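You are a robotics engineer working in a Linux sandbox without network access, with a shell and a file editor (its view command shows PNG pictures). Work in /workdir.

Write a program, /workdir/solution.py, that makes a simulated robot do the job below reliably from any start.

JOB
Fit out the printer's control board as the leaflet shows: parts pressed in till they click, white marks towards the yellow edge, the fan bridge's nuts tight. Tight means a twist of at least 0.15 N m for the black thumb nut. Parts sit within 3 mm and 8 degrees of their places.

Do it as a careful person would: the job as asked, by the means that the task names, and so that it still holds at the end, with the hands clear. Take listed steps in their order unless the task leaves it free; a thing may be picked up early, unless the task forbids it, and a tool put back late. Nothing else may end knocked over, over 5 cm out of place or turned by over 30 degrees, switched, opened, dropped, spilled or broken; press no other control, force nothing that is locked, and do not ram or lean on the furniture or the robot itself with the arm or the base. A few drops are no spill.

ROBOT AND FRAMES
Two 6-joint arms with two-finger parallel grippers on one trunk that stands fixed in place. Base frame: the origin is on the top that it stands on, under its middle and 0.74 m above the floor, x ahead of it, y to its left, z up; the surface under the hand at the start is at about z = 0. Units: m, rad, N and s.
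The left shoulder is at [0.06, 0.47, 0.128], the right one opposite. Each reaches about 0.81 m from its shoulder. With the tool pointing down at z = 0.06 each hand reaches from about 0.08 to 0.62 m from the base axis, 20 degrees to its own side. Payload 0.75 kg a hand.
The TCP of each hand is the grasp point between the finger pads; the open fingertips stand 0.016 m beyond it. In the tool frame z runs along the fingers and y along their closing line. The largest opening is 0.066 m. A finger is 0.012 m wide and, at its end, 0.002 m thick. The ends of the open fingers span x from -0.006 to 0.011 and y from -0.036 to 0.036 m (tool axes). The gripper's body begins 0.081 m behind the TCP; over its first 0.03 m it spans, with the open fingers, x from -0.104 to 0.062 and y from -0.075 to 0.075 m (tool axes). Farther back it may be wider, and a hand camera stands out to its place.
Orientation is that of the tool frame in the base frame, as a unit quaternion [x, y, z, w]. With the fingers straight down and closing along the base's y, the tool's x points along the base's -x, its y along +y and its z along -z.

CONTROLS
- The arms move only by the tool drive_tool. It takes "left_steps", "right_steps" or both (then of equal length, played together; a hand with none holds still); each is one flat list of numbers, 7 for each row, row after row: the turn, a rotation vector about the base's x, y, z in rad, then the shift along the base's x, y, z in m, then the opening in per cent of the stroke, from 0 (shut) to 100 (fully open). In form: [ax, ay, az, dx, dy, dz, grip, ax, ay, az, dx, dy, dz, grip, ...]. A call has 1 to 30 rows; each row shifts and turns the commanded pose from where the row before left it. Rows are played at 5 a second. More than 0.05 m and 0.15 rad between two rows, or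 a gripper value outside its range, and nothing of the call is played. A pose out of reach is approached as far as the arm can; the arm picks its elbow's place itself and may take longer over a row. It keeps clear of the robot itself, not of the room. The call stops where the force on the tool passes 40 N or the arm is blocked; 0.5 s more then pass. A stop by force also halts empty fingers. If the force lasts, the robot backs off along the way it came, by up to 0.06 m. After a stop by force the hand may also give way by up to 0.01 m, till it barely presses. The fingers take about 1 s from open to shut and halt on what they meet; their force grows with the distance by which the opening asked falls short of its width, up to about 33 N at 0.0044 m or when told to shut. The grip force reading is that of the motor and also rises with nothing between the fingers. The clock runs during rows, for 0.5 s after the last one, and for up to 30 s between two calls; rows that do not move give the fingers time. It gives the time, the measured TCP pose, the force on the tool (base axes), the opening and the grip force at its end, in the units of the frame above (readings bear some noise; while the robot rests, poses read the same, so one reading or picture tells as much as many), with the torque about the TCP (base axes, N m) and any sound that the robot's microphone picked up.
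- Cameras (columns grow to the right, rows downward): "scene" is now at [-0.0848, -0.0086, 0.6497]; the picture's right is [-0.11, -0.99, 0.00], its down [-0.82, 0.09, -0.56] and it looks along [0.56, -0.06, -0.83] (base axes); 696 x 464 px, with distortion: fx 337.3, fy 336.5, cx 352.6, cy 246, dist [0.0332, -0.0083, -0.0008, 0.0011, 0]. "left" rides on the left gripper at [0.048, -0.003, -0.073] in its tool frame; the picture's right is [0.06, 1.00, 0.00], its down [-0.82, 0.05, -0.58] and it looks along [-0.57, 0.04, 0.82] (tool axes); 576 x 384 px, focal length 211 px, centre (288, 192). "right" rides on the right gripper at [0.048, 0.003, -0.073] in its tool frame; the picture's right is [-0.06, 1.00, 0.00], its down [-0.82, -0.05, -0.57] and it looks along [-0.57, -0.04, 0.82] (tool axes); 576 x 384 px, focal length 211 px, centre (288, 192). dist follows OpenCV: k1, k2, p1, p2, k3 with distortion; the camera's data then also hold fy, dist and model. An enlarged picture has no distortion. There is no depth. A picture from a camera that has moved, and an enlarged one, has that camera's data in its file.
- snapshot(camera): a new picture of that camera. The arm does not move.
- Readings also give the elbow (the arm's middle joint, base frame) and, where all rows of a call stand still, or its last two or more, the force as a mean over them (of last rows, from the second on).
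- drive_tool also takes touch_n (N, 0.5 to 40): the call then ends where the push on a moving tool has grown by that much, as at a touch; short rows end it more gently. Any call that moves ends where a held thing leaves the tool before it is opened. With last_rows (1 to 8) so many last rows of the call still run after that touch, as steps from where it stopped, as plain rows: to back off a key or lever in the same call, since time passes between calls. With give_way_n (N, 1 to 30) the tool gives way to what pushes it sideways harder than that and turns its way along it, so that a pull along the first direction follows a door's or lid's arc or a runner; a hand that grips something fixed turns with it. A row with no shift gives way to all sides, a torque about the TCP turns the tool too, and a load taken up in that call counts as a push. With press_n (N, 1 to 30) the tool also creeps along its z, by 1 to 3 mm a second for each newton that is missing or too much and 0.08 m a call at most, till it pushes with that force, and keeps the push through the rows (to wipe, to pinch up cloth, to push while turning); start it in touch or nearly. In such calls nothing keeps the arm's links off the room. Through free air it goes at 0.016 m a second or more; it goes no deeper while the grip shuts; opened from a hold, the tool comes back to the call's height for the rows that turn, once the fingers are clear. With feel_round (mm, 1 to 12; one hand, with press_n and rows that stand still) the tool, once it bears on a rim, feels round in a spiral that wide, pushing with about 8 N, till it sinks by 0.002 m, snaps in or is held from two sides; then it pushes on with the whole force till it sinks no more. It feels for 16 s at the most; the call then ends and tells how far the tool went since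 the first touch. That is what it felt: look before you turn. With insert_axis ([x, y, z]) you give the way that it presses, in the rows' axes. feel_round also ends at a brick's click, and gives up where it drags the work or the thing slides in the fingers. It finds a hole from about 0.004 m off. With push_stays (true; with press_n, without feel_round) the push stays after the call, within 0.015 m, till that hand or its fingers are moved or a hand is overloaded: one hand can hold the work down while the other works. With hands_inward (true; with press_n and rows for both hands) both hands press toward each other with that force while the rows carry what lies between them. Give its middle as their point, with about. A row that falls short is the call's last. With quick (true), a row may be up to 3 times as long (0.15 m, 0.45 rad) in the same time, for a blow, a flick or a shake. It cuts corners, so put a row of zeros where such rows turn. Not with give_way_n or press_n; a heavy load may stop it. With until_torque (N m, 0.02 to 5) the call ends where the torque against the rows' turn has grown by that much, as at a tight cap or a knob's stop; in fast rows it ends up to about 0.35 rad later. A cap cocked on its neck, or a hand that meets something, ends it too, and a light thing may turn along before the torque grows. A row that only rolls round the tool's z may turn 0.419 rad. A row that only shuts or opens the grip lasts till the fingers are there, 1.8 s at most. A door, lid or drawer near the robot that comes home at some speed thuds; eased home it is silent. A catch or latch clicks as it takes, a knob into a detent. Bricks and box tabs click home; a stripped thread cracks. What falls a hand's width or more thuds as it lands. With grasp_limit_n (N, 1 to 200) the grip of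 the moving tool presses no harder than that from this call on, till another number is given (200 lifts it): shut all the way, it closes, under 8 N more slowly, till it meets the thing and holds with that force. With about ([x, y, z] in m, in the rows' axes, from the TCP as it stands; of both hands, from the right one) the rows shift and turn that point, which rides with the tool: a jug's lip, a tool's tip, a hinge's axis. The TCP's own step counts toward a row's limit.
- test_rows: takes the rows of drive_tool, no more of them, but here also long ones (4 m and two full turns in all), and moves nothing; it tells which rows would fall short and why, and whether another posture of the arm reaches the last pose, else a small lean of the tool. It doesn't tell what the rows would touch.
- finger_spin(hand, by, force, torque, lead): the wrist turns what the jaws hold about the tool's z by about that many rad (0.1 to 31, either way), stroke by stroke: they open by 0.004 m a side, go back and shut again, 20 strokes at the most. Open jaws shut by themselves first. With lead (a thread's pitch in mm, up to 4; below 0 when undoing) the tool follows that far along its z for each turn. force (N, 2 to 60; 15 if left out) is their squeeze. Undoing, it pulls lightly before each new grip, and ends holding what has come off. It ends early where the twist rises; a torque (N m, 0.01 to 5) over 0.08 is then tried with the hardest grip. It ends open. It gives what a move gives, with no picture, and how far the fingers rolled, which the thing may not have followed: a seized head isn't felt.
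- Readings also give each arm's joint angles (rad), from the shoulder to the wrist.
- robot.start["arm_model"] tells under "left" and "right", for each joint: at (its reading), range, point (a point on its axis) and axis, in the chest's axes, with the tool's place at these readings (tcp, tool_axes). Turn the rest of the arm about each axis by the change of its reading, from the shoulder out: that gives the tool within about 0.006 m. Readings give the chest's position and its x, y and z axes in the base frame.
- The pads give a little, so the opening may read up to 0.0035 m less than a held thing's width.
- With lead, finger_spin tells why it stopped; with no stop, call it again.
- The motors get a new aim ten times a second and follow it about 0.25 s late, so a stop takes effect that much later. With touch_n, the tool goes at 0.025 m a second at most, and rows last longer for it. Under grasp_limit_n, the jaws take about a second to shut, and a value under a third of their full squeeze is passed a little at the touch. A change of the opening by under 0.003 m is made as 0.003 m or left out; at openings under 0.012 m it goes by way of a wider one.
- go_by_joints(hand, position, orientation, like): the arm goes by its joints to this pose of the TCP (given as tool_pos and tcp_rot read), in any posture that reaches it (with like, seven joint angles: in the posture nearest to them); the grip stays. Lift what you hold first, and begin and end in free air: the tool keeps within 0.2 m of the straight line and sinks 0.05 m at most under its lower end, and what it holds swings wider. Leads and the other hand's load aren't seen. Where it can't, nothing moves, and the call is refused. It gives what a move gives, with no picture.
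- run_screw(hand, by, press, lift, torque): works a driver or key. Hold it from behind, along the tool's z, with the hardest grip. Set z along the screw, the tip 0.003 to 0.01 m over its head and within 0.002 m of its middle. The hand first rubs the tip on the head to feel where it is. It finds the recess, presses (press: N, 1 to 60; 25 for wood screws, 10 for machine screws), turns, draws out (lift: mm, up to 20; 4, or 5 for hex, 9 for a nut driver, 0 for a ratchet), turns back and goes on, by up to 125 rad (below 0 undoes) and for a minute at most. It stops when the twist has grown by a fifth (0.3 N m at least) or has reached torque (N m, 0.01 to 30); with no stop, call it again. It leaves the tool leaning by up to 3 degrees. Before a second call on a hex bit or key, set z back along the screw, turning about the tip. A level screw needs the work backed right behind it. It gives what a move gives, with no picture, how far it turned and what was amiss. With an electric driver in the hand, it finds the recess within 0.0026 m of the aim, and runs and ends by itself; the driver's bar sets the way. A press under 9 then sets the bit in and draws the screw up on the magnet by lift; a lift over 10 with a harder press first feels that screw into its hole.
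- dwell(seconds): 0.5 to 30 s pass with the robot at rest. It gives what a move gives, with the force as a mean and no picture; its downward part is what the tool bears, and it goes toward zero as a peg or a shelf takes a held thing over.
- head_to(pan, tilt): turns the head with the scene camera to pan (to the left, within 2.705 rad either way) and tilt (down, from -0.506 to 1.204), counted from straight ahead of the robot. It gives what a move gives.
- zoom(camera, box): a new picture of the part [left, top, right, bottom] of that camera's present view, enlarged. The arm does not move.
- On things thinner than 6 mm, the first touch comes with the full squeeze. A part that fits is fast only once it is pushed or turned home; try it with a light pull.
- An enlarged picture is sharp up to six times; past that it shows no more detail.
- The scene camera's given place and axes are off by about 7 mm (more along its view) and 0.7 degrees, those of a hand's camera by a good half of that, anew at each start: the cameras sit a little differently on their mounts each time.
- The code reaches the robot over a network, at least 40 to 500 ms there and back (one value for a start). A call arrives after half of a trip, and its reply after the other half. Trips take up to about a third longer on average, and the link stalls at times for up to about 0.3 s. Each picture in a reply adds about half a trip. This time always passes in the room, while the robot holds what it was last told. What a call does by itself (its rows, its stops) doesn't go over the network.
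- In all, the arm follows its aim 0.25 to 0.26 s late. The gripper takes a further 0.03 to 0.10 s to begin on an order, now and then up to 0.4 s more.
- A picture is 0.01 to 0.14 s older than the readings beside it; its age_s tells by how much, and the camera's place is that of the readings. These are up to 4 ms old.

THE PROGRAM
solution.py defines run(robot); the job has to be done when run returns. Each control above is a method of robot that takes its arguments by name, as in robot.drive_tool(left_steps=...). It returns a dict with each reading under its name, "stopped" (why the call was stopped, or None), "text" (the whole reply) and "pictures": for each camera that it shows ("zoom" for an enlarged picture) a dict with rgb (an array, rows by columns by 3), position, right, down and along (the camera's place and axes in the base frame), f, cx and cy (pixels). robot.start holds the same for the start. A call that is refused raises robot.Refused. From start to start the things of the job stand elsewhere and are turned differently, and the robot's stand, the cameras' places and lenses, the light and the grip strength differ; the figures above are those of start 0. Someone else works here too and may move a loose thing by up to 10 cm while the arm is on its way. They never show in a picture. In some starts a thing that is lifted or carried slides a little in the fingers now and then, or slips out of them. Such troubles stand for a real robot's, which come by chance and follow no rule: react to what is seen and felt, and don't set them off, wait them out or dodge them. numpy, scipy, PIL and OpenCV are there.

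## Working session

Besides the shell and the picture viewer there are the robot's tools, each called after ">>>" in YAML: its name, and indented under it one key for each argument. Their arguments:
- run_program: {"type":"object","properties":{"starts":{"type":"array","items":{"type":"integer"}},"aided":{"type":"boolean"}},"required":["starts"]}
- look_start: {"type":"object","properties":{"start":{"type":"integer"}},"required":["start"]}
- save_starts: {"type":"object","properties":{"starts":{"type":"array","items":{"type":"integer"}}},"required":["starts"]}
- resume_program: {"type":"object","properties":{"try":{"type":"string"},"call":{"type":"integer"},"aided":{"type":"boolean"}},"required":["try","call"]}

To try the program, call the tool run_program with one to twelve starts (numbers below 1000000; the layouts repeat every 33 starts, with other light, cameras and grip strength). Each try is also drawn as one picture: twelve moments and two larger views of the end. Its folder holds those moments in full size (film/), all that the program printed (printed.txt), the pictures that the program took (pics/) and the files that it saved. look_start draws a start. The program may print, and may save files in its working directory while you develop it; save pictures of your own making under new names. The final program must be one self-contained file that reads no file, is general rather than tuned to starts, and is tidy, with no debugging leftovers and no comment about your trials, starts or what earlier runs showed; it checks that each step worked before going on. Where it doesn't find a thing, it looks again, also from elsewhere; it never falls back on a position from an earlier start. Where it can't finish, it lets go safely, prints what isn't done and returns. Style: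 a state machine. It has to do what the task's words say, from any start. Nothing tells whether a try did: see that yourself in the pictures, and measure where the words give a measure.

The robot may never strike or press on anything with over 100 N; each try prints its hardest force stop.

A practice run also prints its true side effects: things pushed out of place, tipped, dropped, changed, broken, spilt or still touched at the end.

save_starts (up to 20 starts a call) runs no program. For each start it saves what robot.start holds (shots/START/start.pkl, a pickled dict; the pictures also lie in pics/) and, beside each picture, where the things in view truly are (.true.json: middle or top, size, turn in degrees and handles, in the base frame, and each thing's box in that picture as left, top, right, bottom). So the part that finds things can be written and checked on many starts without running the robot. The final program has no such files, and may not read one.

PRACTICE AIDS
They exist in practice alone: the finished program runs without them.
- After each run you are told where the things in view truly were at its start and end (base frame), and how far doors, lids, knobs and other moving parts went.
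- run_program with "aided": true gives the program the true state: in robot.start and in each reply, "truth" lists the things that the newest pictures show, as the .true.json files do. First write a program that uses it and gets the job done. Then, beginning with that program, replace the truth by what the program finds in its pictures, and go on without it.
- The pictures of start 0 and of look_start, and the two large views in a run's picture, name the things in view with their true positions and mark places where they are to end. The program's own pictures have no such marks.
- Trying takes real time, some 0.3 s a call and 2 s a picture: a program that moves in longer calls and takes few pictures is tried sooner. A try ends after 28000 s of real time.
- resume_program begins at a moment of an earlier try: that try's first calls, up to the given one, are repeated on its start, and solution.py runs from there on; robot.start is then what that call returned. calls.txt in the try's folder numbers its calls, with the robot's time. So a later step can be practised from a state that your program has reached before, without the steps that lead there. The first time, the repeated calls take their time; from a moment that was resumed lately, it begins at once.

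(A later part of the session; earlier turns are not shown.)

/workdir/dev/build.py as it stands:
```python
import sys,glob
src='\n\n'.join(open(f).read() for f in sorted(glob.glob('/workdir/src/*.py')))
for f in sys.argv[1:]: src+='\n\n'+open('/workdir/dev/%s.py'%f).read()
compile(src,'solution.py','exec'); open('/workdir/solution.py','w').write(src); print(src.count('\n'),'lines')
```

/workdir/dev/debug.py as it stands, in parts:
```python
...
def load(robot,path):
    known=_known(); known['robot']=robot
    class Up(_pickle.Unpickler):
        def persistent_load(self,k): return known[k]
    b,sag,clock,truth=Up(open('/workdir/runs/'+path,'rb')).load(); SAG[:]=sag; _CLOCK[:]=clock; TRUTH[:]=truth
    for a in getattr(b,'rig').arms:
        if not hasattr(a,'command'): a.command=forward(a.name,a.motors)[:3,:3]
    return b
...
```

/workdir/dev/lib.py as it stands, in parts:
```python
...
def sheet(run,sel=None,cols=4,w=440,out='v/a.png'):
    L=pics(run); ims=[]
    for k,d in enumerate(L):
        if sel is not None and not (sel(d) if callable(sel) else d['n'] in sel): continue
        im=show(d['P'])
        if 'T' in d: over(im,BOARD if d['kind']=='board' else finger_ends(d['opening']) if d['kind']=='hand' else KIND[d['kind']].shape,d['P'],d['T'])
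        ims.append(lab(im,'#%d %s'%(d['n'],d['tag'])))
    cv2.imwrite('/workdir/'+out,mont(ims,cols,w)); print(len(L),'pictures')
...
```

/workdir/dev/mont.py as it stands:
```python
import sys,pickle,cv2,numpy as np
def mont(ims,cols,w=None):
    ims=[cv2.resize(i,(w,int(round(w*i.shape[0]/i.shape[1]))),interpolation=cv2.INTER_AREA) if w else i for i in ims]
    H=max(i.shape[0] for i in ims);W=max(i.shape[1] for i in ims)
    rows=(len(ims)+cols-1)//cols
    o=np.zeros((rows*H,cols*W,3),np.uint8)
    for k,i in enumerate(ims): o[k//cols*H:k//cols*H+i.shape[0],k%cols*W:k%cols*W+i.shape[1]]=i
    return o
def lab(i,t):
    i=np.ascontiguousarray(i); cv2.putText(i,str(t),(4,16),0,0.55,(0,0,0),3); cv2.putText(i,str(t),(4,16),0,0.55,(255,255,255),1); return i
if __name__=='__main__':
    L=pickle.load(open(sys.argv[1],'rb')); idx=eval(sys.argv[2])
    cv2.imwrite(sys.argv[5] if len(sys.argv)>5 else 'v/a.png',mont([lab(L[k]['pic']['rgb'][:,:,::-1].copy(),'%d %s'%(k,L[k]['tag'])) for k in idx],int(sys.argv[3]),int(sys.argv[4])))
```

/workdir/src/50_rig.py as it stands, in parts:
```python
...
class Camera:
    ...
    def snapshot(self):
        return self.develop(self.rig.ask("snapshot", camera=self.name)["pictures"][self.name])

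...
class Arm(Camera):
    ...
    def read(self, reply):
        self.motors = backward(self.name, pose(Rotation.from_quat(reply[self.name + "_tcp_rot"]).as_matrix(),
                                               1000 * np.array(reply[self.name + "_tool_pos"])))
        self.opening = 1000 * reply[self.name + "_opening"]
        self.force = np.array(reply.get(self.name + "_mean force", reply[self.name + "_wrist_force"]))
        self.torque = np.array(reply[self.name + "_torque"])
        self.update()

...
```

```bash
cd /workdir && cat dev/lib.py && cat dev/cl.py && python3 dev/cl.py 031_start1 178 190 left
```

```text
import sys,pickle,time,glob,json; sys.path.insert(0,'/workdir/dev')
for _f in sorted(glob.glob('/workdir/src/*.py')): exec(compile(open(_f).read(),_f,'exec'))
from mont import mont,lab
np.set_printoptions(precision=2,suppress=True,linewidth=160)
def show(pic,scale=1,gamma=0.75): return cv2.resize((np.clip(pic.rgb[:,:,::-1]*0.85,0,1)**gamma*255).astype('u1'),None,fx=scale,fy=scale,interpolation=cv2.INTER_CUBIC)
def over(im,shape,pic,T,scale=1,colour=(255,255,0),size=10):
    s=shape.sight(inverse(T)[:3,3],np.array([[0,0,1.]]),1,None,3000); Pc=carry(T,s.edge)
    for u in (pic.project(Pc[Pc[:,2]>5])+.5)*scale-.5:
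        if np.abs(u).max()<5000: cv2.circle(im,tuple(int(x) for x in np.round(u*16)),size,colour,-1,cv2.LINE_AA,4)
    return im
def draw(shape,pic,T,scale=1): return over(show(pic,scale),shape,pic,T,scale)
def tool_of(r,h): return pose(Rotation.from_quat(r[h+'_tcp_rot']).as_matrix(),1000*np.array(r[h+'_tool_pos']))
def stream(path):
    out=[]
    with open(path,'rb') as f:
        while True:
            try: out.append(pickle.load(f))
            except EOFError: return out
class Lazy(dict):
    def __missing__(self,k):
        if k!='P': raise KeyError(k)
        return Picture((self['rgb'] if 'rgb' in self else cv2.imdecode(self['jpg'],1)).astype('f')/np.asarray(self['white'],'f'),self['focal'],self['centre'],self['camera'])
def pics(run):
    out=stream('/workdir/runs/%s/pics.pkl'%run)
    return [Lazy(d) for d in out]
KIND={k.name:k for v in list(globals().values()) for k in (v.values() if isinstance(v,dict) else v if isinstance(v,list) else [v]) if isinstance(k,Kind)}
def sheet(run,sel=None,cols=4,w=440,out='v/a.png'):
    L=pics(run); ims=[]
    for k,d in enumerate(L):
        if sel is not None and not (sel(d) if callable(sel) else d['n'] in sel): continue
        im=show(d['P'])
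        if 'T' in d: over(im,BOARD if d['kind']=='board' else finger_ends(d['opening']) if d['kind']=='hand' else KIND[d['kind']].shape,d['P'],d['T'])
        ims.append(lab(im,'#%d %s'%(d['n'],d['tag'])))
    cv2.imwrite('/workdir/'+out,mont(ims,cols,w)); print(len(L),'pictures')
def state(path):
    known={}
    for k,v in list(globals().items()):
        if k.startswith('_'): continue
        for n,o in (v.items() if isinstance(v,dict) else enumerate(v) if isinstance(v,list) else [(None,v)]):
            if isinstance(o,(Kind,Shape)): known[(k,n)]=o
            if isinstance(o,Kind):
                for j,g in enumerate(o.grips): known[(k,n,j)]=g
        if isinstance(v,type): known[('class',k)]=v
    known['robot']=None
    class Up(pickle.Unpickler):
        def persistent_load(self,k): return known[k]
    b,sag,clock,truth=Up(open('/workdir/runs/'+path,'rb')).load(); SAG[:]=sag
    return b
def rect(d,origin,u,v,half=13,s=14,gamma=0.6,T=None):
    P=d['P']; g=np.arange(-half*s,half*s)/s; pts=np.array(origin)+g[None,:,None]*np.array(u)+g[:,None,None]*np.array(v)
    px=P.project(carry(d['T'] if T is None else T,pts)).astype('f'); im=cv2.remap(show(P,gamma=gamma),px,None,cv2.INTER_CUBIC)
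    for k in range(-half,half+1):
        c=(0,0,255) if k%5==0 else (255,255,0); L=10 if k%5==0 else 5; x=(k+half)*s
        cv2.line(im,(x,half*s-L),(x,half*s+L),c); cv2.line(im,(half*s-L,x),(half*s+L,x),c)
    return lab(im,'#%d'%d['n'])
_SHAPES={}
def hid(d):
    out=[]
    for s,p in d['hidden']:
        key=(len(s),round(float(sum(np.abs(c[0]).sum() for c in s)),2))
        if key not in _SHAPES: _SHAPES[key]=Shape(s,3)
        out.append((_SHAPES[key],p))
    return out
exec(open('/workdir/dev/lib.py').read())
run,a,b,h=sys.argv[1],int(sys.argv[2]),int(sys.argv[3]),sys.argv[4]
for c in stream('/workdir/runs/%s/calls.pkl'%run):
    if a<=c['n']<=b:
        A=c['arms'][h]; k={k:(v if np.isscalar(v) else len(v)//7 if 'steps' in k else v) for k,v in c['args'].items()}
        print(c['n'],'%.0f'%c['clock'],c['control'][:6],*['%s=%s'%(x[:5],y) for x,y in k.items() if x!='hand'],'|',A['tool'][:3,3].round(1),'z',A['tool'][:3,2].round(3),'q6 %.2f'%A['joints'][5],'F',A['force'].round(0),'T %.2f'%A['torque'][2],'o %.1f'%A['opening'],(c['stopped'] or '')[:30])
178 284 drive_ left_=2 | [378.5  46.4 128.5] z [ 0.03  0.01 -1.  ] q6 -2.70 F [-1. -1.  2.] T -0.02 o 40.0 
179 285 drive_ left_=2 | [375.3  47.1 124.7] z [ 0.01  0.01 -1.  ] q6 -2.70 F [ 5. -7.  2.] T 0.01 o 40.0 
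180 286 drive_ left_=2 | [376.1  46.9 127.1] z [ 0.01  0.   -1.  ] q6 -2.70 F [ 0. -0. -2.] T 0.01 o 40.0 
181 287 drive_ left_=1 | [376.4  46.1 127.3] z [ 0.01 -0.   -1.  ] q6 -2.70 F [ 1. -2. -1.] T -0.03 o 22.3 
182 288 drive_ left_=2 | [376.5  46.1 127. ] z [ 0. -0. -1.] q6 -2.70 F [ 3. -4.  8.] T 0.00 o 22.3 
183 292 drive_ left_=19 until=0.13 | [377.2  46.9 124.9] z [-0.02 -0.03 -1.  ] q6 2.70 F [-1.  2.  0.] T 0.01 o 22.3 
184 293 drive_ left_=2 | [377.4  47.  125.1] z [-0.04 -0.04 -1.  ] q6 2.71 F [0. 1. 0.] T -0.05 o 22.4 
185 294 drive_ left_=1 | [377.9  45.2 124.7] z [-0.03 -0.05 -1.  ] q6 2.71 F [ 3. -4.  1.] T 0.02 o 39.3 
186 295 drive_ left_=2 | [378.6  47.7 128.8] z [-0.02 -0.03 -1.  ] q6 2.72 F [-4.  6. -1.] T 0.02 o 39.3 
187 298 drive_ left_=14 | [376.   46.3 128.2] z [ 0.01  0.   -1.  ] q6 -2.70 F [-4.  5. -2.] T -0.06 o 39.3 
189 300 drive_ left_=5 | [376.3  44.6 167.7] z [ 0.04  0.02 -1.  ] q6 -2.71 F [-5.  6. -3.] T 0.03 o 39.3 
190 301 drive_ left_=2 | [376.7  44.4 171. ] z [ 0.04  0.02 -1.  ] q6 -2.71 F [-2.  3. -1.] T 0.02 o 39.3 
```

```bash
cd /workdir && cat src/50_rig.py
```

```text
# ---------------------------------------------------------------------------------------------
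# The robot
# ---------------------------------------------------------------------------------------------

class Trouble(Exception):
    """A step did not work out."""


SAG = np.zeros(6)  # rad that each joint gives per N m of load
GAINS = np.array([43.0, 265, 227, 10, 37, 10])  # N m that each motor pulls with per rad that it is off its aim


class Camera:
    """Takes pictures. `mount` is its pose on whatever carries it."""

    def __init__(self, rig, name):
        shot = rig.robot.start["pictures"][name]
        self.rig, self.name = rig, name
        self.white = np.percentile(shot["rgb"].reshape(-1, 3), 98, axis=0)
        self.lens = Picture.of(shot, self.white)
        self.barrel = np.array(shot.get("dist", (0, 0))[:2], float)
        self.mount = self.lens.camera

    @property
    def pose(self):
        return self.mount

    def snapshot(self):
        return self.develop(self.rig.ask("snapshot", camera=self.name)["pictures"][self.name])

    def close_up(self, points):
        """An enlarged picture that holds these points of the base frame."""
        seen = carry(inverse(self.pose), np.reshape(points, (-1, 3)))
        flat = seen[:, :2] / np.maximum(seen[:, 2:], 15)
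        square = np.minimum((flat ** 2).sum(1, keepdims=True), 2)
        pixels = self.lens.focal * flat * (1 + self.barrel[0] * square + self.barrel[1] * square ** 2) + self.lens.centre
        size, low, high = self.lens.size, pixels.min(0), pixels.max(0)
        half = np.ceil(size[0] * np.clip(((high - low) / size).max(), 1 / 6, 1) / 6) * np.array([3, 2])
        corner = np.round(np.clip((low + high) / 2, half, size - half) - half)
        box = [int(value) for value in (*corner, *(corner + 2 * half))]
        return self.develop(self.rig.ask("zoom", camera=self.name, box=box)["pictures"]["zoom"])

    def develop(self, shot):
        picture = Picture.of(shot, self.white)
        picture.camera = self.pose
        return picture


class Arm(Camera):
    """An arm with its camera. `motors` are its joints as read, `joints` as they truly stand."""

    def __init__(self, rig, name):
        super().__init__(rig, name)
        self.offsets = np.zeros(6)
        self.read(rig.robot.start)
        self.mount = inverse(self.tool) @ self.mount
        self.aim = self.motors.copy()   # the joints that the motors pull towards
        self.command = DOWN             # the orientation that the rows have asked for so far
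        self.grip = self.opening        # the opening asked for
        self.load = None                # the part that it holds, if any
        side = np.sign(SHOULDERS[name][1])
        self.home = backward(name, pose(DOWN, (300, side * 560, 250)))

    def read(self, reply):
        self.motors = backward(self.name, pose(Rotation.from_quat(reply[self.name + "_tcp_rot"]).as_matrix(),
                                               1000 * np.array(reply[self.name + "_tool_pos"])))
        self.opening = 1000 * reply[self.name + "_opening"]
        self.force = np.array(reply.get(self.name + "_mean force", reply[self.name + "_wrist_force"]))
        self.torque = np.array(reply[self.name + "_torque"])
        self.update()

    def update(self):
        self.joints = self.motors + self.slack(self.motors)
        self.tool = forward(self.name, self.joints)

    def slack(self, joints):
        return self.offsets + SAG * gravity_loads(self.name, joints)

    @property
    def pose(self):
        return self.tool @ self.mount

    def fingers(self):
        """The fingers, with their poses in the base frame."""
        return [(shape, self.tool @ place) for shape, place in finger_places(self.opening)]

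    def dead_band(self):
        """How far each joint stays behind its aim, for friction."""
        wrist = self.tool[:3, 3] - WRIST_TO_TCP * self.tool[:3, 2] - SHOULDERS[self.name]
        return np.array([2.3, 2 + 0.022 * norm(wrist[:2]), 5.5, 3, 3, 2.3]) / 1000

    def eased(self, goal):
        """A tool pose, leaned about the fingertips as far as it takes to keep the elbow bent."""
        tips, wrist = carry(goal, TIP), carry(goal, -WRIST_TO_TCP * Z)
        span = wrist - SHOULDERS[self.name]
        axis = np.cross(unit(span), wrist - tips)
        return nudge(np.r_[unit(axis) * max(0.0, norm(span) - LONGEST_SPAN) / max(norm(axis), 100), 0, 0, 0], tips) @ goal

    def line(self, goal, stride):
        """Postures along a straight way of the fingertips to a tool pose, at most `stride` mm apart."""
        step, tips = gap(self.tool, goal, TIP), carry(self.tool, TIP)
        count = int(max(norm(step[3:]) / stride, norm(step[:3]) / 0.1)) + 1
        return backward(self.name, np.array([nudge(step * k / count, tips) @ self.tool for k in range(1, count + 1)]))


class Rig:
    """The robot's calls, with the joints' friction allowed for."""

    def __init__(self, robot):
        self.robot = robot
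        self.clicks = 0
        self.arms = [Arm(self, "left"), Arm(self, "right")]
        self.scene = Camera(self, "scene")

    def other(self, arm):
        return self.arms[1 - self.arms.index(arm)]

    def ask(self, control, **arguments):
        """Calls a control, and listens for clicks."""
        try:
            reply = getattr(self.robot, control)(**arguments)
        except self.robot.Refused as refusal:
            raise Trouble(f"{control} was refused: {refusal}") from None
        self.clicks += any("heard" in line and "snap" in line for line in reply["text"].splitlines())
        return reply

    def call(self, control, **arguments):
        """Calls a control that moves the arms."""
        reply = self.ask(control, **arguments)
        for arm in self.arms:
            arm.read(reply)
        return reply

    def rows(self, arm, steps, **options):
        """Plays steps (turn, shift in mm) of one arm's aim, with its grip as set."""
        grip = float(np.clip(100 * arm.grip / FULL_OPENING, 0, 100))
        flat = [float(value) for step in steps for value in (*step[:3], *(np.array(step[3:]) / 1000), grip)]
        reply = self.call("drive_tool", **{arm.name + "_steps": flat}, **options)
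        arm.command = functools.reduce(lambda R, step: turn(step[:3]) @ R, steps, arm.command)
        measured = forward(arm.name, arm.motors)[:3, :3]
        if reply["stopped"] or "out of reach" in reply["text"] or angle_between(arm.command, measured) > 0.2:
            arm.command = measured
        return reply

    def follow(self, arm, postures, rest=0, **options):
        """Leads an arm through these postures, one to a row. Returns the last reply."""
        band, start = arm.dead_band(), arm.motors
        last, aim, steps = start, arm.aim, []
        lead, pushed = np.clip(aim - start, -band, band), np.zeros(6, bool)
        for wanted in postures - arm.slack(postures):
            moving = np.abs(wanted - last) > 0.0006
            lead, pushed = np.where(moving, np.sign(wanted - last) * band, lead), pushed | moving
            last = np.where(moving, wanted, last)
            step = gap(forward(arm.name, aim), forward(arm.name, last + lead))
            pieces = int(max(norm(step[:3]) / 0.145, norm(step[3:]) / 48)) + 1
            steps += [step / pieces] * pieces
            aim = last + lead
        steps += [np.zeros(6)] * rest
        for first in range(0, len(steps), 30):
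            reply = self.rows(arm, steps[first:first + 30], **options)
            if reply["stopped"]:
                arm.aim = arm.motors.copy()
                return reply
        arm.aim = np.where(pushed, arm.motors + lead, np.clip(aim, arm.motors - band, arm.motors + band))
        return reply

    def lead(self, arm, postures, rest=1):
        """The same, where nothing should stop the arm."""
        stopped = self.follow(arm, postures, rest)["stopped"]
        if stopped:
            raise Trouble(stopped)

    def move(self, arm, goal, stride=12.0, rest=1):
        """Moves the tool straight to a pose."""
        postures = arm.line(goal, stride)
        if leeway(postures).min() < -0.1 or norm(gap(forward(arm.name, postures[-1]), goal)[3:]) > 1:
            raise Trouble("a pose is out of reach")
        self.lead(arm, postures, rest)

    def settle(self, arm, goal, across=0.6, along=1.0, tries=6, points=(TIP,)):
        """Corrects the tool till some points of it are within so many mm of their goals, across and along the fingers."""
        for attempt in range(tries + 1):
            errors = np.array([gap(arm.tool, goal, point) for point in points]) @ twice(goal)
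            ease = 1 + 0.15 * max(0, attempt - 2)
            if (np.hypot(*errors[:, 3:5].T).max() < across * ease and np.abs(errors[:, 5]).max() < along * ease
                    and norm(errors[0, :3]) < 1.2 * DEG):
                return True
            if attempt < tries:
                self.move(arm, goal)
        return False

    def withdraw(self, arm, way, stride=12.0):
        """Shifts the fingertips, as far as the arm reaches."""
        postures = np.clip(arm.line(arm.eased(shift(way) @ arm.tool), stride), JOINT_LOW - 0.08, JOINT_HIGH + 0.08)
        self.lead(arm, postures)

    def push(self, arm, point, forces, sways=None):
        """Presses at a point with one force after the other, a row each, while the aim sways by small moves."""
        effects, band = joint_effects(arm.name, arm.joints, point), arm.dead_band()
        aim, steps = arm.aim, []
        for force, sway in zip(forces, np.zeros((len(forces), 6)) if sways is None else sways):
            strain = effects[3:].T @ force / 1000 / GAINS
            wanted = arm.motors + strain + np.clip(2 * strain, -band, band) + np.linalg.solve(effects, sway)
            steps.append(gap(forward(arm.name, aim), forward(arm.name, wanted)))
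            aim = wanted
        reply = self.rows(arm, steps)
        arm.aim = arm.motors.copy() if reply["stopped"] else aim
        return reply

    def roll(self, arm, angle, pace=0.4, **options):
        """Turns the wrist alone, by `pace` rad a row at most. Says whether it got to the end."""
        count, axis = int(abs(angle) / pace) + 1, arm.command[:, 2]
        for rows in np.array_split(np.arange(count), (count + 29) // 30):
            if self.rows(arm, [np.r_[axis * angle / count, 0, 0, 0]] * len(rows), **options)["stopped"]:
                arm.aim = arm.motors.copy()
                return False
        arm.aim = arm.aim + angle * np.eye(6)[5]
        return True

    def relax(self, arm):
        """Takes all push off the tool."""
        step = gap(forward(arm.name, arm.aim), forward(arm.name, arm.motors))
        arm.aim = arm.motors.copy()
        self.rows(arm, [step / 2] * 2)

    def set_grip(self, arm, opening, **options):
        arm.grip = float(np.clip(opening, 0, FULL_OPENING))
        return self.rows(arm, [np.zeros(6)], **options)
```

```bash
cd /workdir && python3 -c "
exec(open('dev/lib.py').read())
sheet('031_start1',lambda d:d['n'] in (165,177,188,195,209),cols=3,w=560)
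"
```

```text
47 pictures
```

View /workdir/v/a.png

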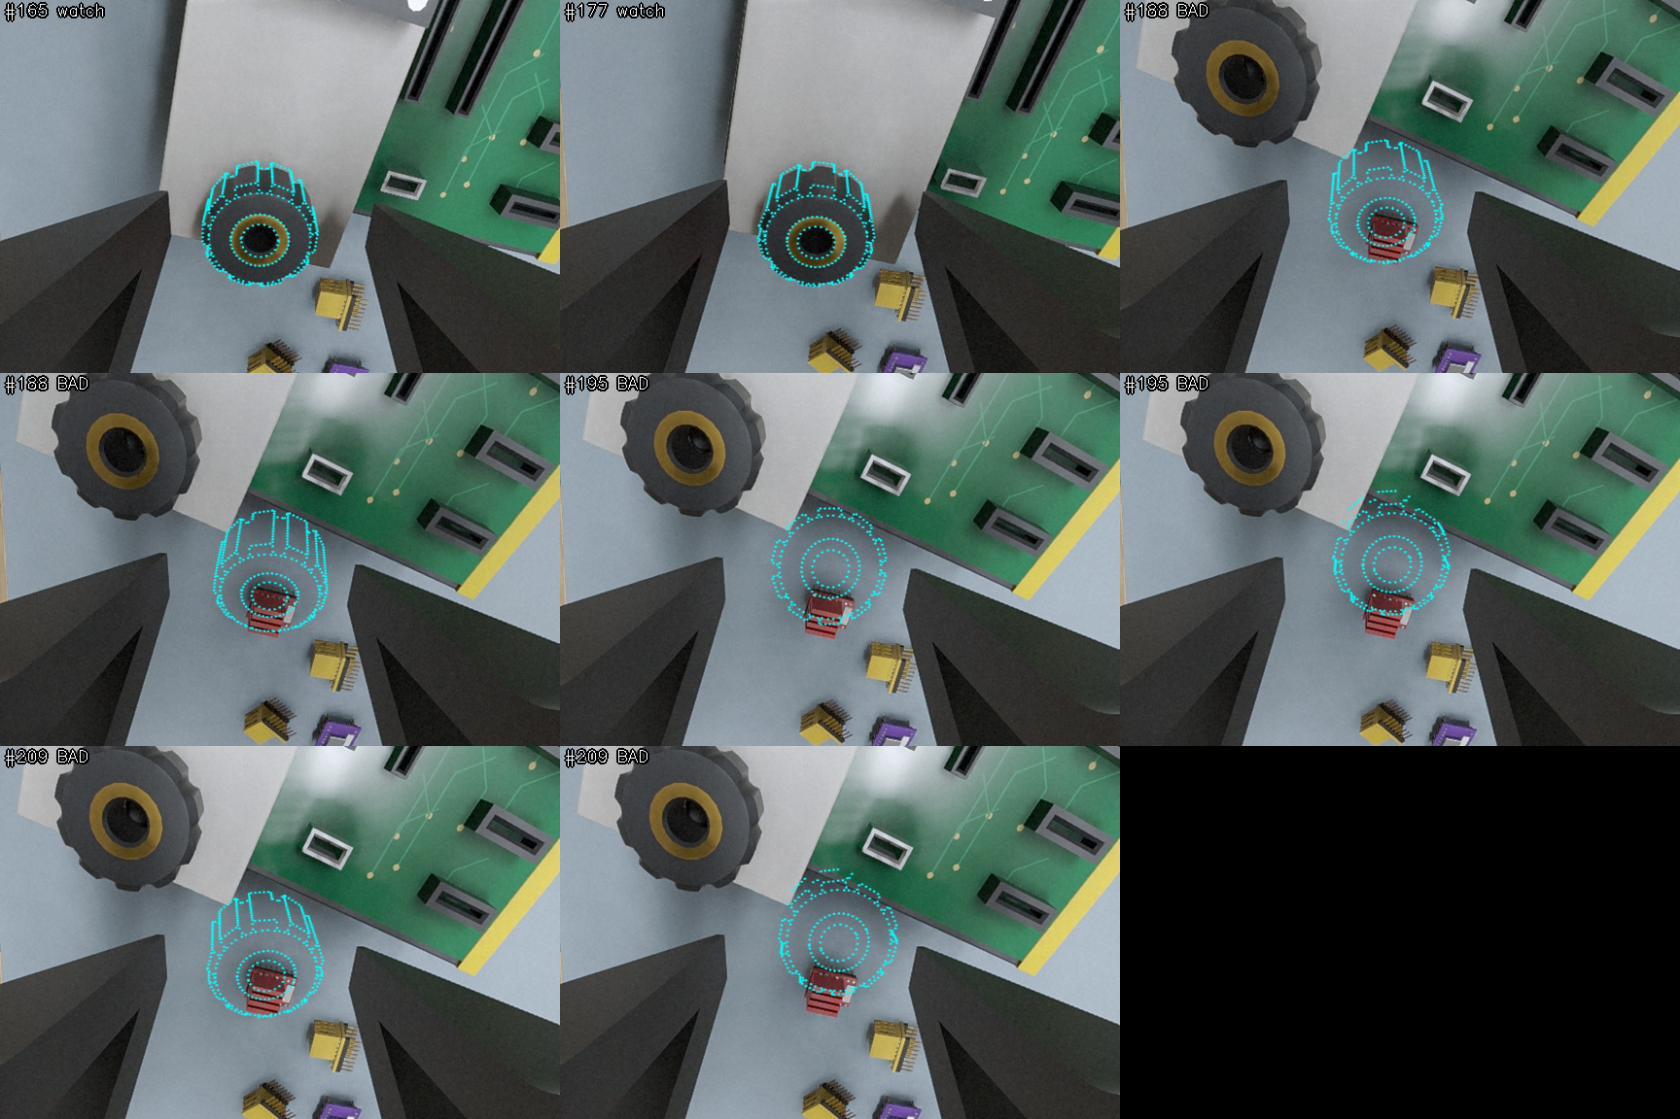

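```bash
cd /workdir && ls runs/031_start1 runs/031_start1/film && sed -n 178,192p runs/031_start1/calls.txt | cut -c1-220
```

```text
runs/031_start1:
calls.pkl
calls.txt
film
film.png
log.txt
pics
pics.pkl
printed.txt
solution.py
state_0.pkl
state_1.pkl
state_lay_bridge0.pkl
state_start_nut1.pkl

runs/031_start1/film:
00_0s.png
01_7s.png
02_33s.png
03_54s.png
04_80s.png
05_96s.png
06_120s.png
07_148s.png
08_194s.png
09_234s.png
10_292s.png
11_327s.png
178 283.6 s drive_tool
179 284.6 s drive_tool
180 285.6 s drive_tool
181 286.7 s drive_tool
182 287.7 s drive_tool
183 292.1 s drive_tool
184 293.0 s drive_tool
185 294.0 s drive_tool
186 295.0 s drive_tool
187 298.4 s drive_tool
188 298.4 s zoom
189 300.2 s drive_tool
190 301.2 s drive_tool
191 302.2 s drive_tool
192 303.6 s drive_tool
```

```bash
cd /workdir && python3 -c "
import cv2,numpy as np
a=[cv2.imread('runs/031_start1/film/'+n) for n in ('09_234s.png','10_292s.png','11_327s.png')]
print(a[0].shape)
cv2.imwrite('v/a.png',np.vstack([np.hstack(a[:2]),np.hstack([a[2],a[2]*0])]))
"
```

```text
(400, 640, 3)
```

View /workdir/v/a.png

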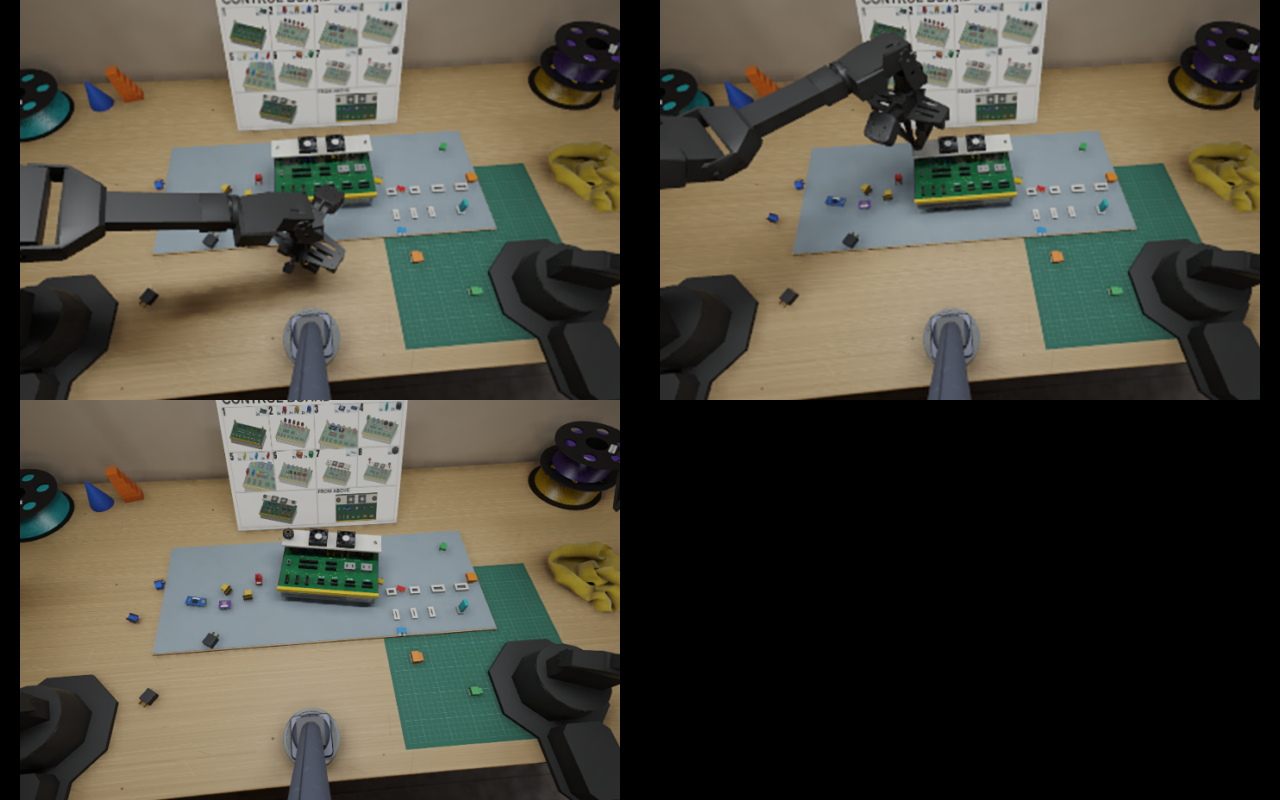

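```bash
cd /workdir && cat > dev/x10.py <<'EOF'
def run(robot):
    import pickle
    calls=[]
    with open('/workdir/runs/031_start1/calls.pkl','rb') as f:
        while True:
            try: calls.append(pickle.load(f))
            except EOFError: break
    ims=[]
    def snap(tag):
        p=robot.snapshot(camera='left')['pictures']['left']['rgb'][:,:,::-1].copy(); cv2.putText(p,tag,(5,20),0,0.7,(0,0,255),2); ims.append(p)
    snap('183')
    for c in calls:
        if 184<=c['n']<=187:
            r=getattr(robot,c['control'])(**c['args']); print(c['n'],np.round(np.reshape(c['args']['left_steps'],(-1,7))[0],4),r['left_tool_pos'],r['left_joint angles'],r['left_wrist_force'],[l for l in r['text'].split('\n') if not l.startswith(('clock','left_','right_','chest','head pan'))]); snap(str(c['n']))
    cv2.imwrite('/workdir/v/a.png',np.vstack([np.hstack(ims[:3]),np.hstack(ims[3:]+[ims[0]*0])]))
EOF
python3 dev/build.py x10
```

```text
2809 lines
```

>>> resume_program:
  try: "031_start1"
  call: 183

```text
start 1: the program ran to its end; ended at 299 s after 9 calls; force stops 0; side effects: none; picture: runs/032_start1/film.png
truly, at the start (base frame, m): fan bridge middle [0.453, 0.27, 0.016], turned 110.0 degrees; blue driver module middle [0.374, 0.331, 0.008], turned -167.0 degrees; blue driver module middle [0.283, 0.372, 0.012], turned 160.0 degrees; gold driver module middle [0.34, 0.174, 0.016], turned 57.0 degrees; gold driver module middle [0.32, 0.125, 0.016], turned 7.0 degrees; red driver module middle [0.36, 0.1, 0.02], turned -90.0 degrees; processor module middle [0.314, 0.24, 0.015], turned 77.0 degrees; wireless module middle [0.3, 0.175, 0.015], turned -90.0 degrees; plug-in relay middle [0.103, 0.311, 0.008], turned 54.0 degrees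; plug-in relay middle [0.216, 0.197, 0.016], turned -122.0 degrees; red fuse middle [0.31, -0.229, 0.011], turned 153.0 degrees; blue fuse middle [0.203, -0.21, 0.011], turned 173.0 degrees; yellow fuse middle [0.343, -0.182, 0.011], turned -26.0 degrees; green terminal block middle [0.365, -0.353, 0.015], turned -115.0 degrees; green terminal block middle [0.064, -0.33, 0.007], turned 179.0 degrees; orange terminal block middle [0.144, -0.23, 0.007], turned 180.0 degrees
truly, at the end (base frame, m): fan bridge middle [0.395, -0.072, 0.104], turned -100.0 degrees; blue driver module middle [0.374, 0.331, 0.008], turned -167.0 degrees; blue driver module middle [0.283, 0.372, 0.012], turned 160.0 degrees; gold driver module middle [0.34, 0.174, 0.016], turned 57.0 degrees; gold driver module middle [0.32, 0.125, 0.016], turned 7.0 degrees; red driver module middle [0.36, 0.1, 0.02], turned -90.0 degrees; processor module middle [0.314, 0.24, 0.015], turned 77.0 degrees; wireless module middle [0.3, 0.175, 0.015], turned -90.0 degrees; plug-in relay middle [0.103, 0.311, 0.008], turned 54.0 degrees; plug-in relay middle [0.216, 0.197, 0.016], turned -122.0 degrees; red fuse middle [0.31, -0.229, 0.011], turned 153.0 degrees; blue fuse middle [0.203, -0.21, 0.011], turned 174.0 degrees; yellow fuse middle [0.342, -0.183, 0.011], turned -24.0 degrees; green terminal block middle [0.427, -0.36, 0.015], turned -115.0 degrees; green terminal block middle [0.064, -0.33, 0.007], turned 179.0 degrees; orange terminal block middle [0.144, -0.23, 0.007], turned 180.0 degrees
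184 [-0.0236  0.0037  0.0075  0.0013 -0.0004  0.005   0.    ] [0.3796, 0.0402, 0.1225] [0.916, 0.644, 0.0, 0.96, 0.037, 1.497, -2.71] [-0.6, 0.3, 0.1] ["left joints allow a turn about the tool's z of: [0.349, -5.76]"]
185 [ 0.  0.  0.  0.  0.  0. 60.] [0.3802, 0.0386, 0.1224] [0.915, 0.644, 0.0, 0.962, 0.045, 1.489, -2.712] [2.8, -4.8, 1.3] ["left joints allow a turn about the tool's z of: [0.349, -5.76]"]
186 [ 3.68e-02 -2.04e-02 -2.58e-02 -3.00e-04 -1.30e-03 -2.00e-03  6.00e+01] [0.3805, 0.0412, 0.1258] [0.925, 0.646, 0.0, 0.948, 0.012, 1.511, -2.717] [-4.1, 6.6, -2.4] ["left joints allow a turn about the tool's z of: [0.349, -5.76]"]
187 [-2.320e-02  2.580e-02  3.855e-01  0.000e+00  0.000e+00  0.000e+00
  6.000e+01] [0.3784, 0.0389, 0.1261] [0.944, 0.653, 0.0, 0.934, -0.024, 1.524, 2.707] [-4.4, 6.4, -1.4] ["left joints allow a turn about the tool's z of: [5.76, -0.349]"]
```

View /workdir/v/a.png

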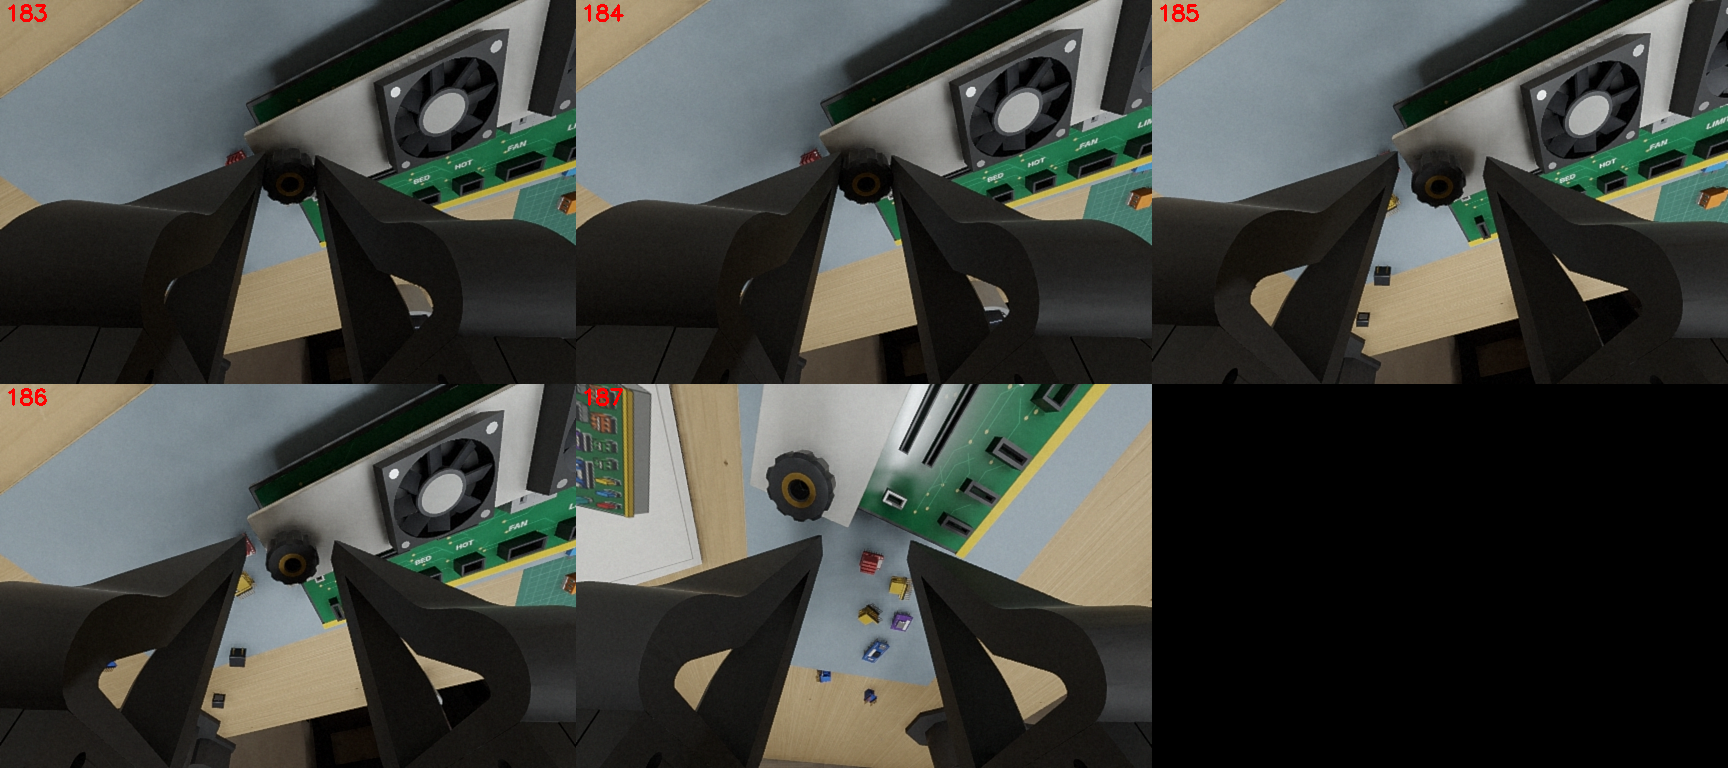

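```bash
cd /workdir && cat > dev/x10.py <<'EOF'
def run(robot):
    import pickle
    calls=[]
    with open('/workdir/runs/031_start1/calls.pkl','rb') as f:
        while True:
            try: calls.append(pickle.load(f))
            except EOFError: break
    ims=[]
    def snap(tag):
        p=robot.snapshot(camera='left')['pictures']['left']['rgb'][:,:,::-1].copy(); cv2.putText(p,tag,(5,20),0,0.7,(0,0,255),2); ims.append(p)
    for c in calls:
        if 184<=c['n']<=186: r=getattr(robot,c['control'])(**c['args'])
        if c['n']==187:
            rows=np.reshape(c['args']['left_steps'],(-1,7))
            for k in range(0,14,2):
                r=robot.drive_tool(left_steps=rows[k:k+2].ravel().tolist())
                print(k,r['clock'],r['left_tool_pos'],Rotation.from_quat(r['left_tcp_rot']).as_matrix()[:,2].round(3),r['left_joint angles'],r['left_wrist_force'],r['stopped']); snap(str(k))
    cv2.imwrite('/workdir/v/a.png',np.vstack([np.hstack(ims[:4]),np.hstack(ims[4:]+[ims[0]*0])])[::1,::1])
EOF
python3 dev/build.py x10
```

```text
2812 lines
```

>>> resume_program:
  try: "031_start1"
  call: 183

```text
start 1: the program ran to its end; ended at 303 s after 17 calls; force stops 0; side effects: none; picture: runs/033_start1/film.png
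truly, at the start (base frame, m): fan bridge middle [0.453, 0.27, 0.016], turned 110.0 degrees; blue driver module middle [0.374, 0.331, 0.008], turned -167.0 degrees; blue driver module middle [0.283, 0.372, 0.012], turned 160.0 degrees; gold driver module middle [0.34, 0.174, 0.016], turned 57.0 degrees; gold driver module middle [0.32, 0.125, 0.016], turned 7.0 degrees; red driver module middle [0.36, 0.1, 0.02], turned -90.0 degrees; processor module middle [0.314, 0.24, 0.015], turned 77.0 degrees; wireless module middle [0.3, 0.175, 0.015], turned -90.0 degrees; plug-in relay middle [0.103, 0.311, 0.008], turned 54.0 degrees; plug-in relay middle [0.216, 0.197, 0.016], turned -122.0 degrees; red fuse middle [0.31, -0.229, 0.011], turned 153.0 degrees; blue fuse middle [0.203, -0.21, 0.011], turned 173.0 degrees; yellow fuse middle [0.343, -0.182, 0.011], turned -26.0 degrees; green terminal block middle [0.365, -0.353, 0.015], turned -115.0 degrees; green terminal block middle [0.064, -0.33, 0.007], turned 179.0 degrees; orange terminal block middle [0.144, -0.23, 0.007], turned 180.0 degrees
truly, at the end (base frame, m): fan bridge middle [0.395, -0.072, 0.104], turned -100.0 degrees; blue driver module middle [0.374, 0.331, 0.008], turned -167.0 degrees; blue driver module middle [0.283, 0.372, 0.012], turned 160.0 degrees; gold driver module middle [0.34, 0.174, 0.016], turned 57.0 degrees; gold driver module middle [0.32, 0.125, 0.016], turned 7.0 degrees; red driver module middle [0.36, 0.1, 0.02], turned -90.0 degrees; processor module middle [0.314, 0.24, 0.015], turned 77.0 degrees; wireless module middle [0.3, 0.175, 0.015], turned -90.0 degrees; plug-in relay middle [0.103, 0.311, 0.008], turned 54.0 degrees; plug-in relay middle [0.216, 0.197, 0.016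], turned -122.0 degrees; red fuse middle [0.31, -0.229, 0.011], turned 153.0 degrees; blue fuse middle [0.203, -0.21, 0.011], turned 174.0 degrees; yellow fuse middle [0.342, -0.183, 0.011], turned -24.0 degrees; green terminal block middle [0.427, -0.36, 0.015], turned -115.0 degrees; green terminal block middle [0.064, -0.33, 0.007], turned 179.0 degrees; orange terminal block middle [0.144, -0.23, 0.007], turned 180.0 degrees
0 295.9 [0.3798, 0.0382, 0.116] [ 0.005 -0.052 -0.999] [0.923, 0.649, 0.0, 0.974, 0.028, 1.473, -1.96] [5.1, -6.4, 0.7] None
2 297.2 [0.3852, 0.0452, 0.1153] [ 0.026 -0.066 -0.998] [0.911, 0.62, 0.0, 1.03, 0.019, 1.426, -1.197] [3.0, -0.9, 1.0] None
4 298.3 [0.3951, 0.0554, 0.1141] [ 0.057 -0.044 -0.997] [0.897, 0.609, 0.0, 1.051, -0.017, 1.414, -0.426] [4.0, 5.1, 2.7] None
6 299.4 [0.3947, 0.0557, 0.1143] [ 0.074 -0.031 -0.997] [0.906, 0.607, 0.0, 1.054, -0.042, 1.412, 0.375] [0.5, 6.0, -1.9] None
8 300.6 [0.38, 0.0422, 0.1239] [ 0.085 -0.027 -0.996] [0.948, 0.609, 0.0, 1.019, -0.052, 1.443, 1.175] [-3.7, 4.0, -1.0] None
10 301.6 [0.3782, 0.0389, 0.1249] [ 0.064 -0.018 -0.998] [0.951, 0.637, 0.0, 0.965, -0.042, 1.489, 1.943] [-3.5, 4.9, -1.8] None
12 302.7 [0.3791, 0.0386, 0.1252] [ 0.034 -0.015 -0.999] [0.941, 0.656, 0.0, 0.929, -0.019, 1.524, 2.704] [-3.8, 6.5, -1.7] None
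```

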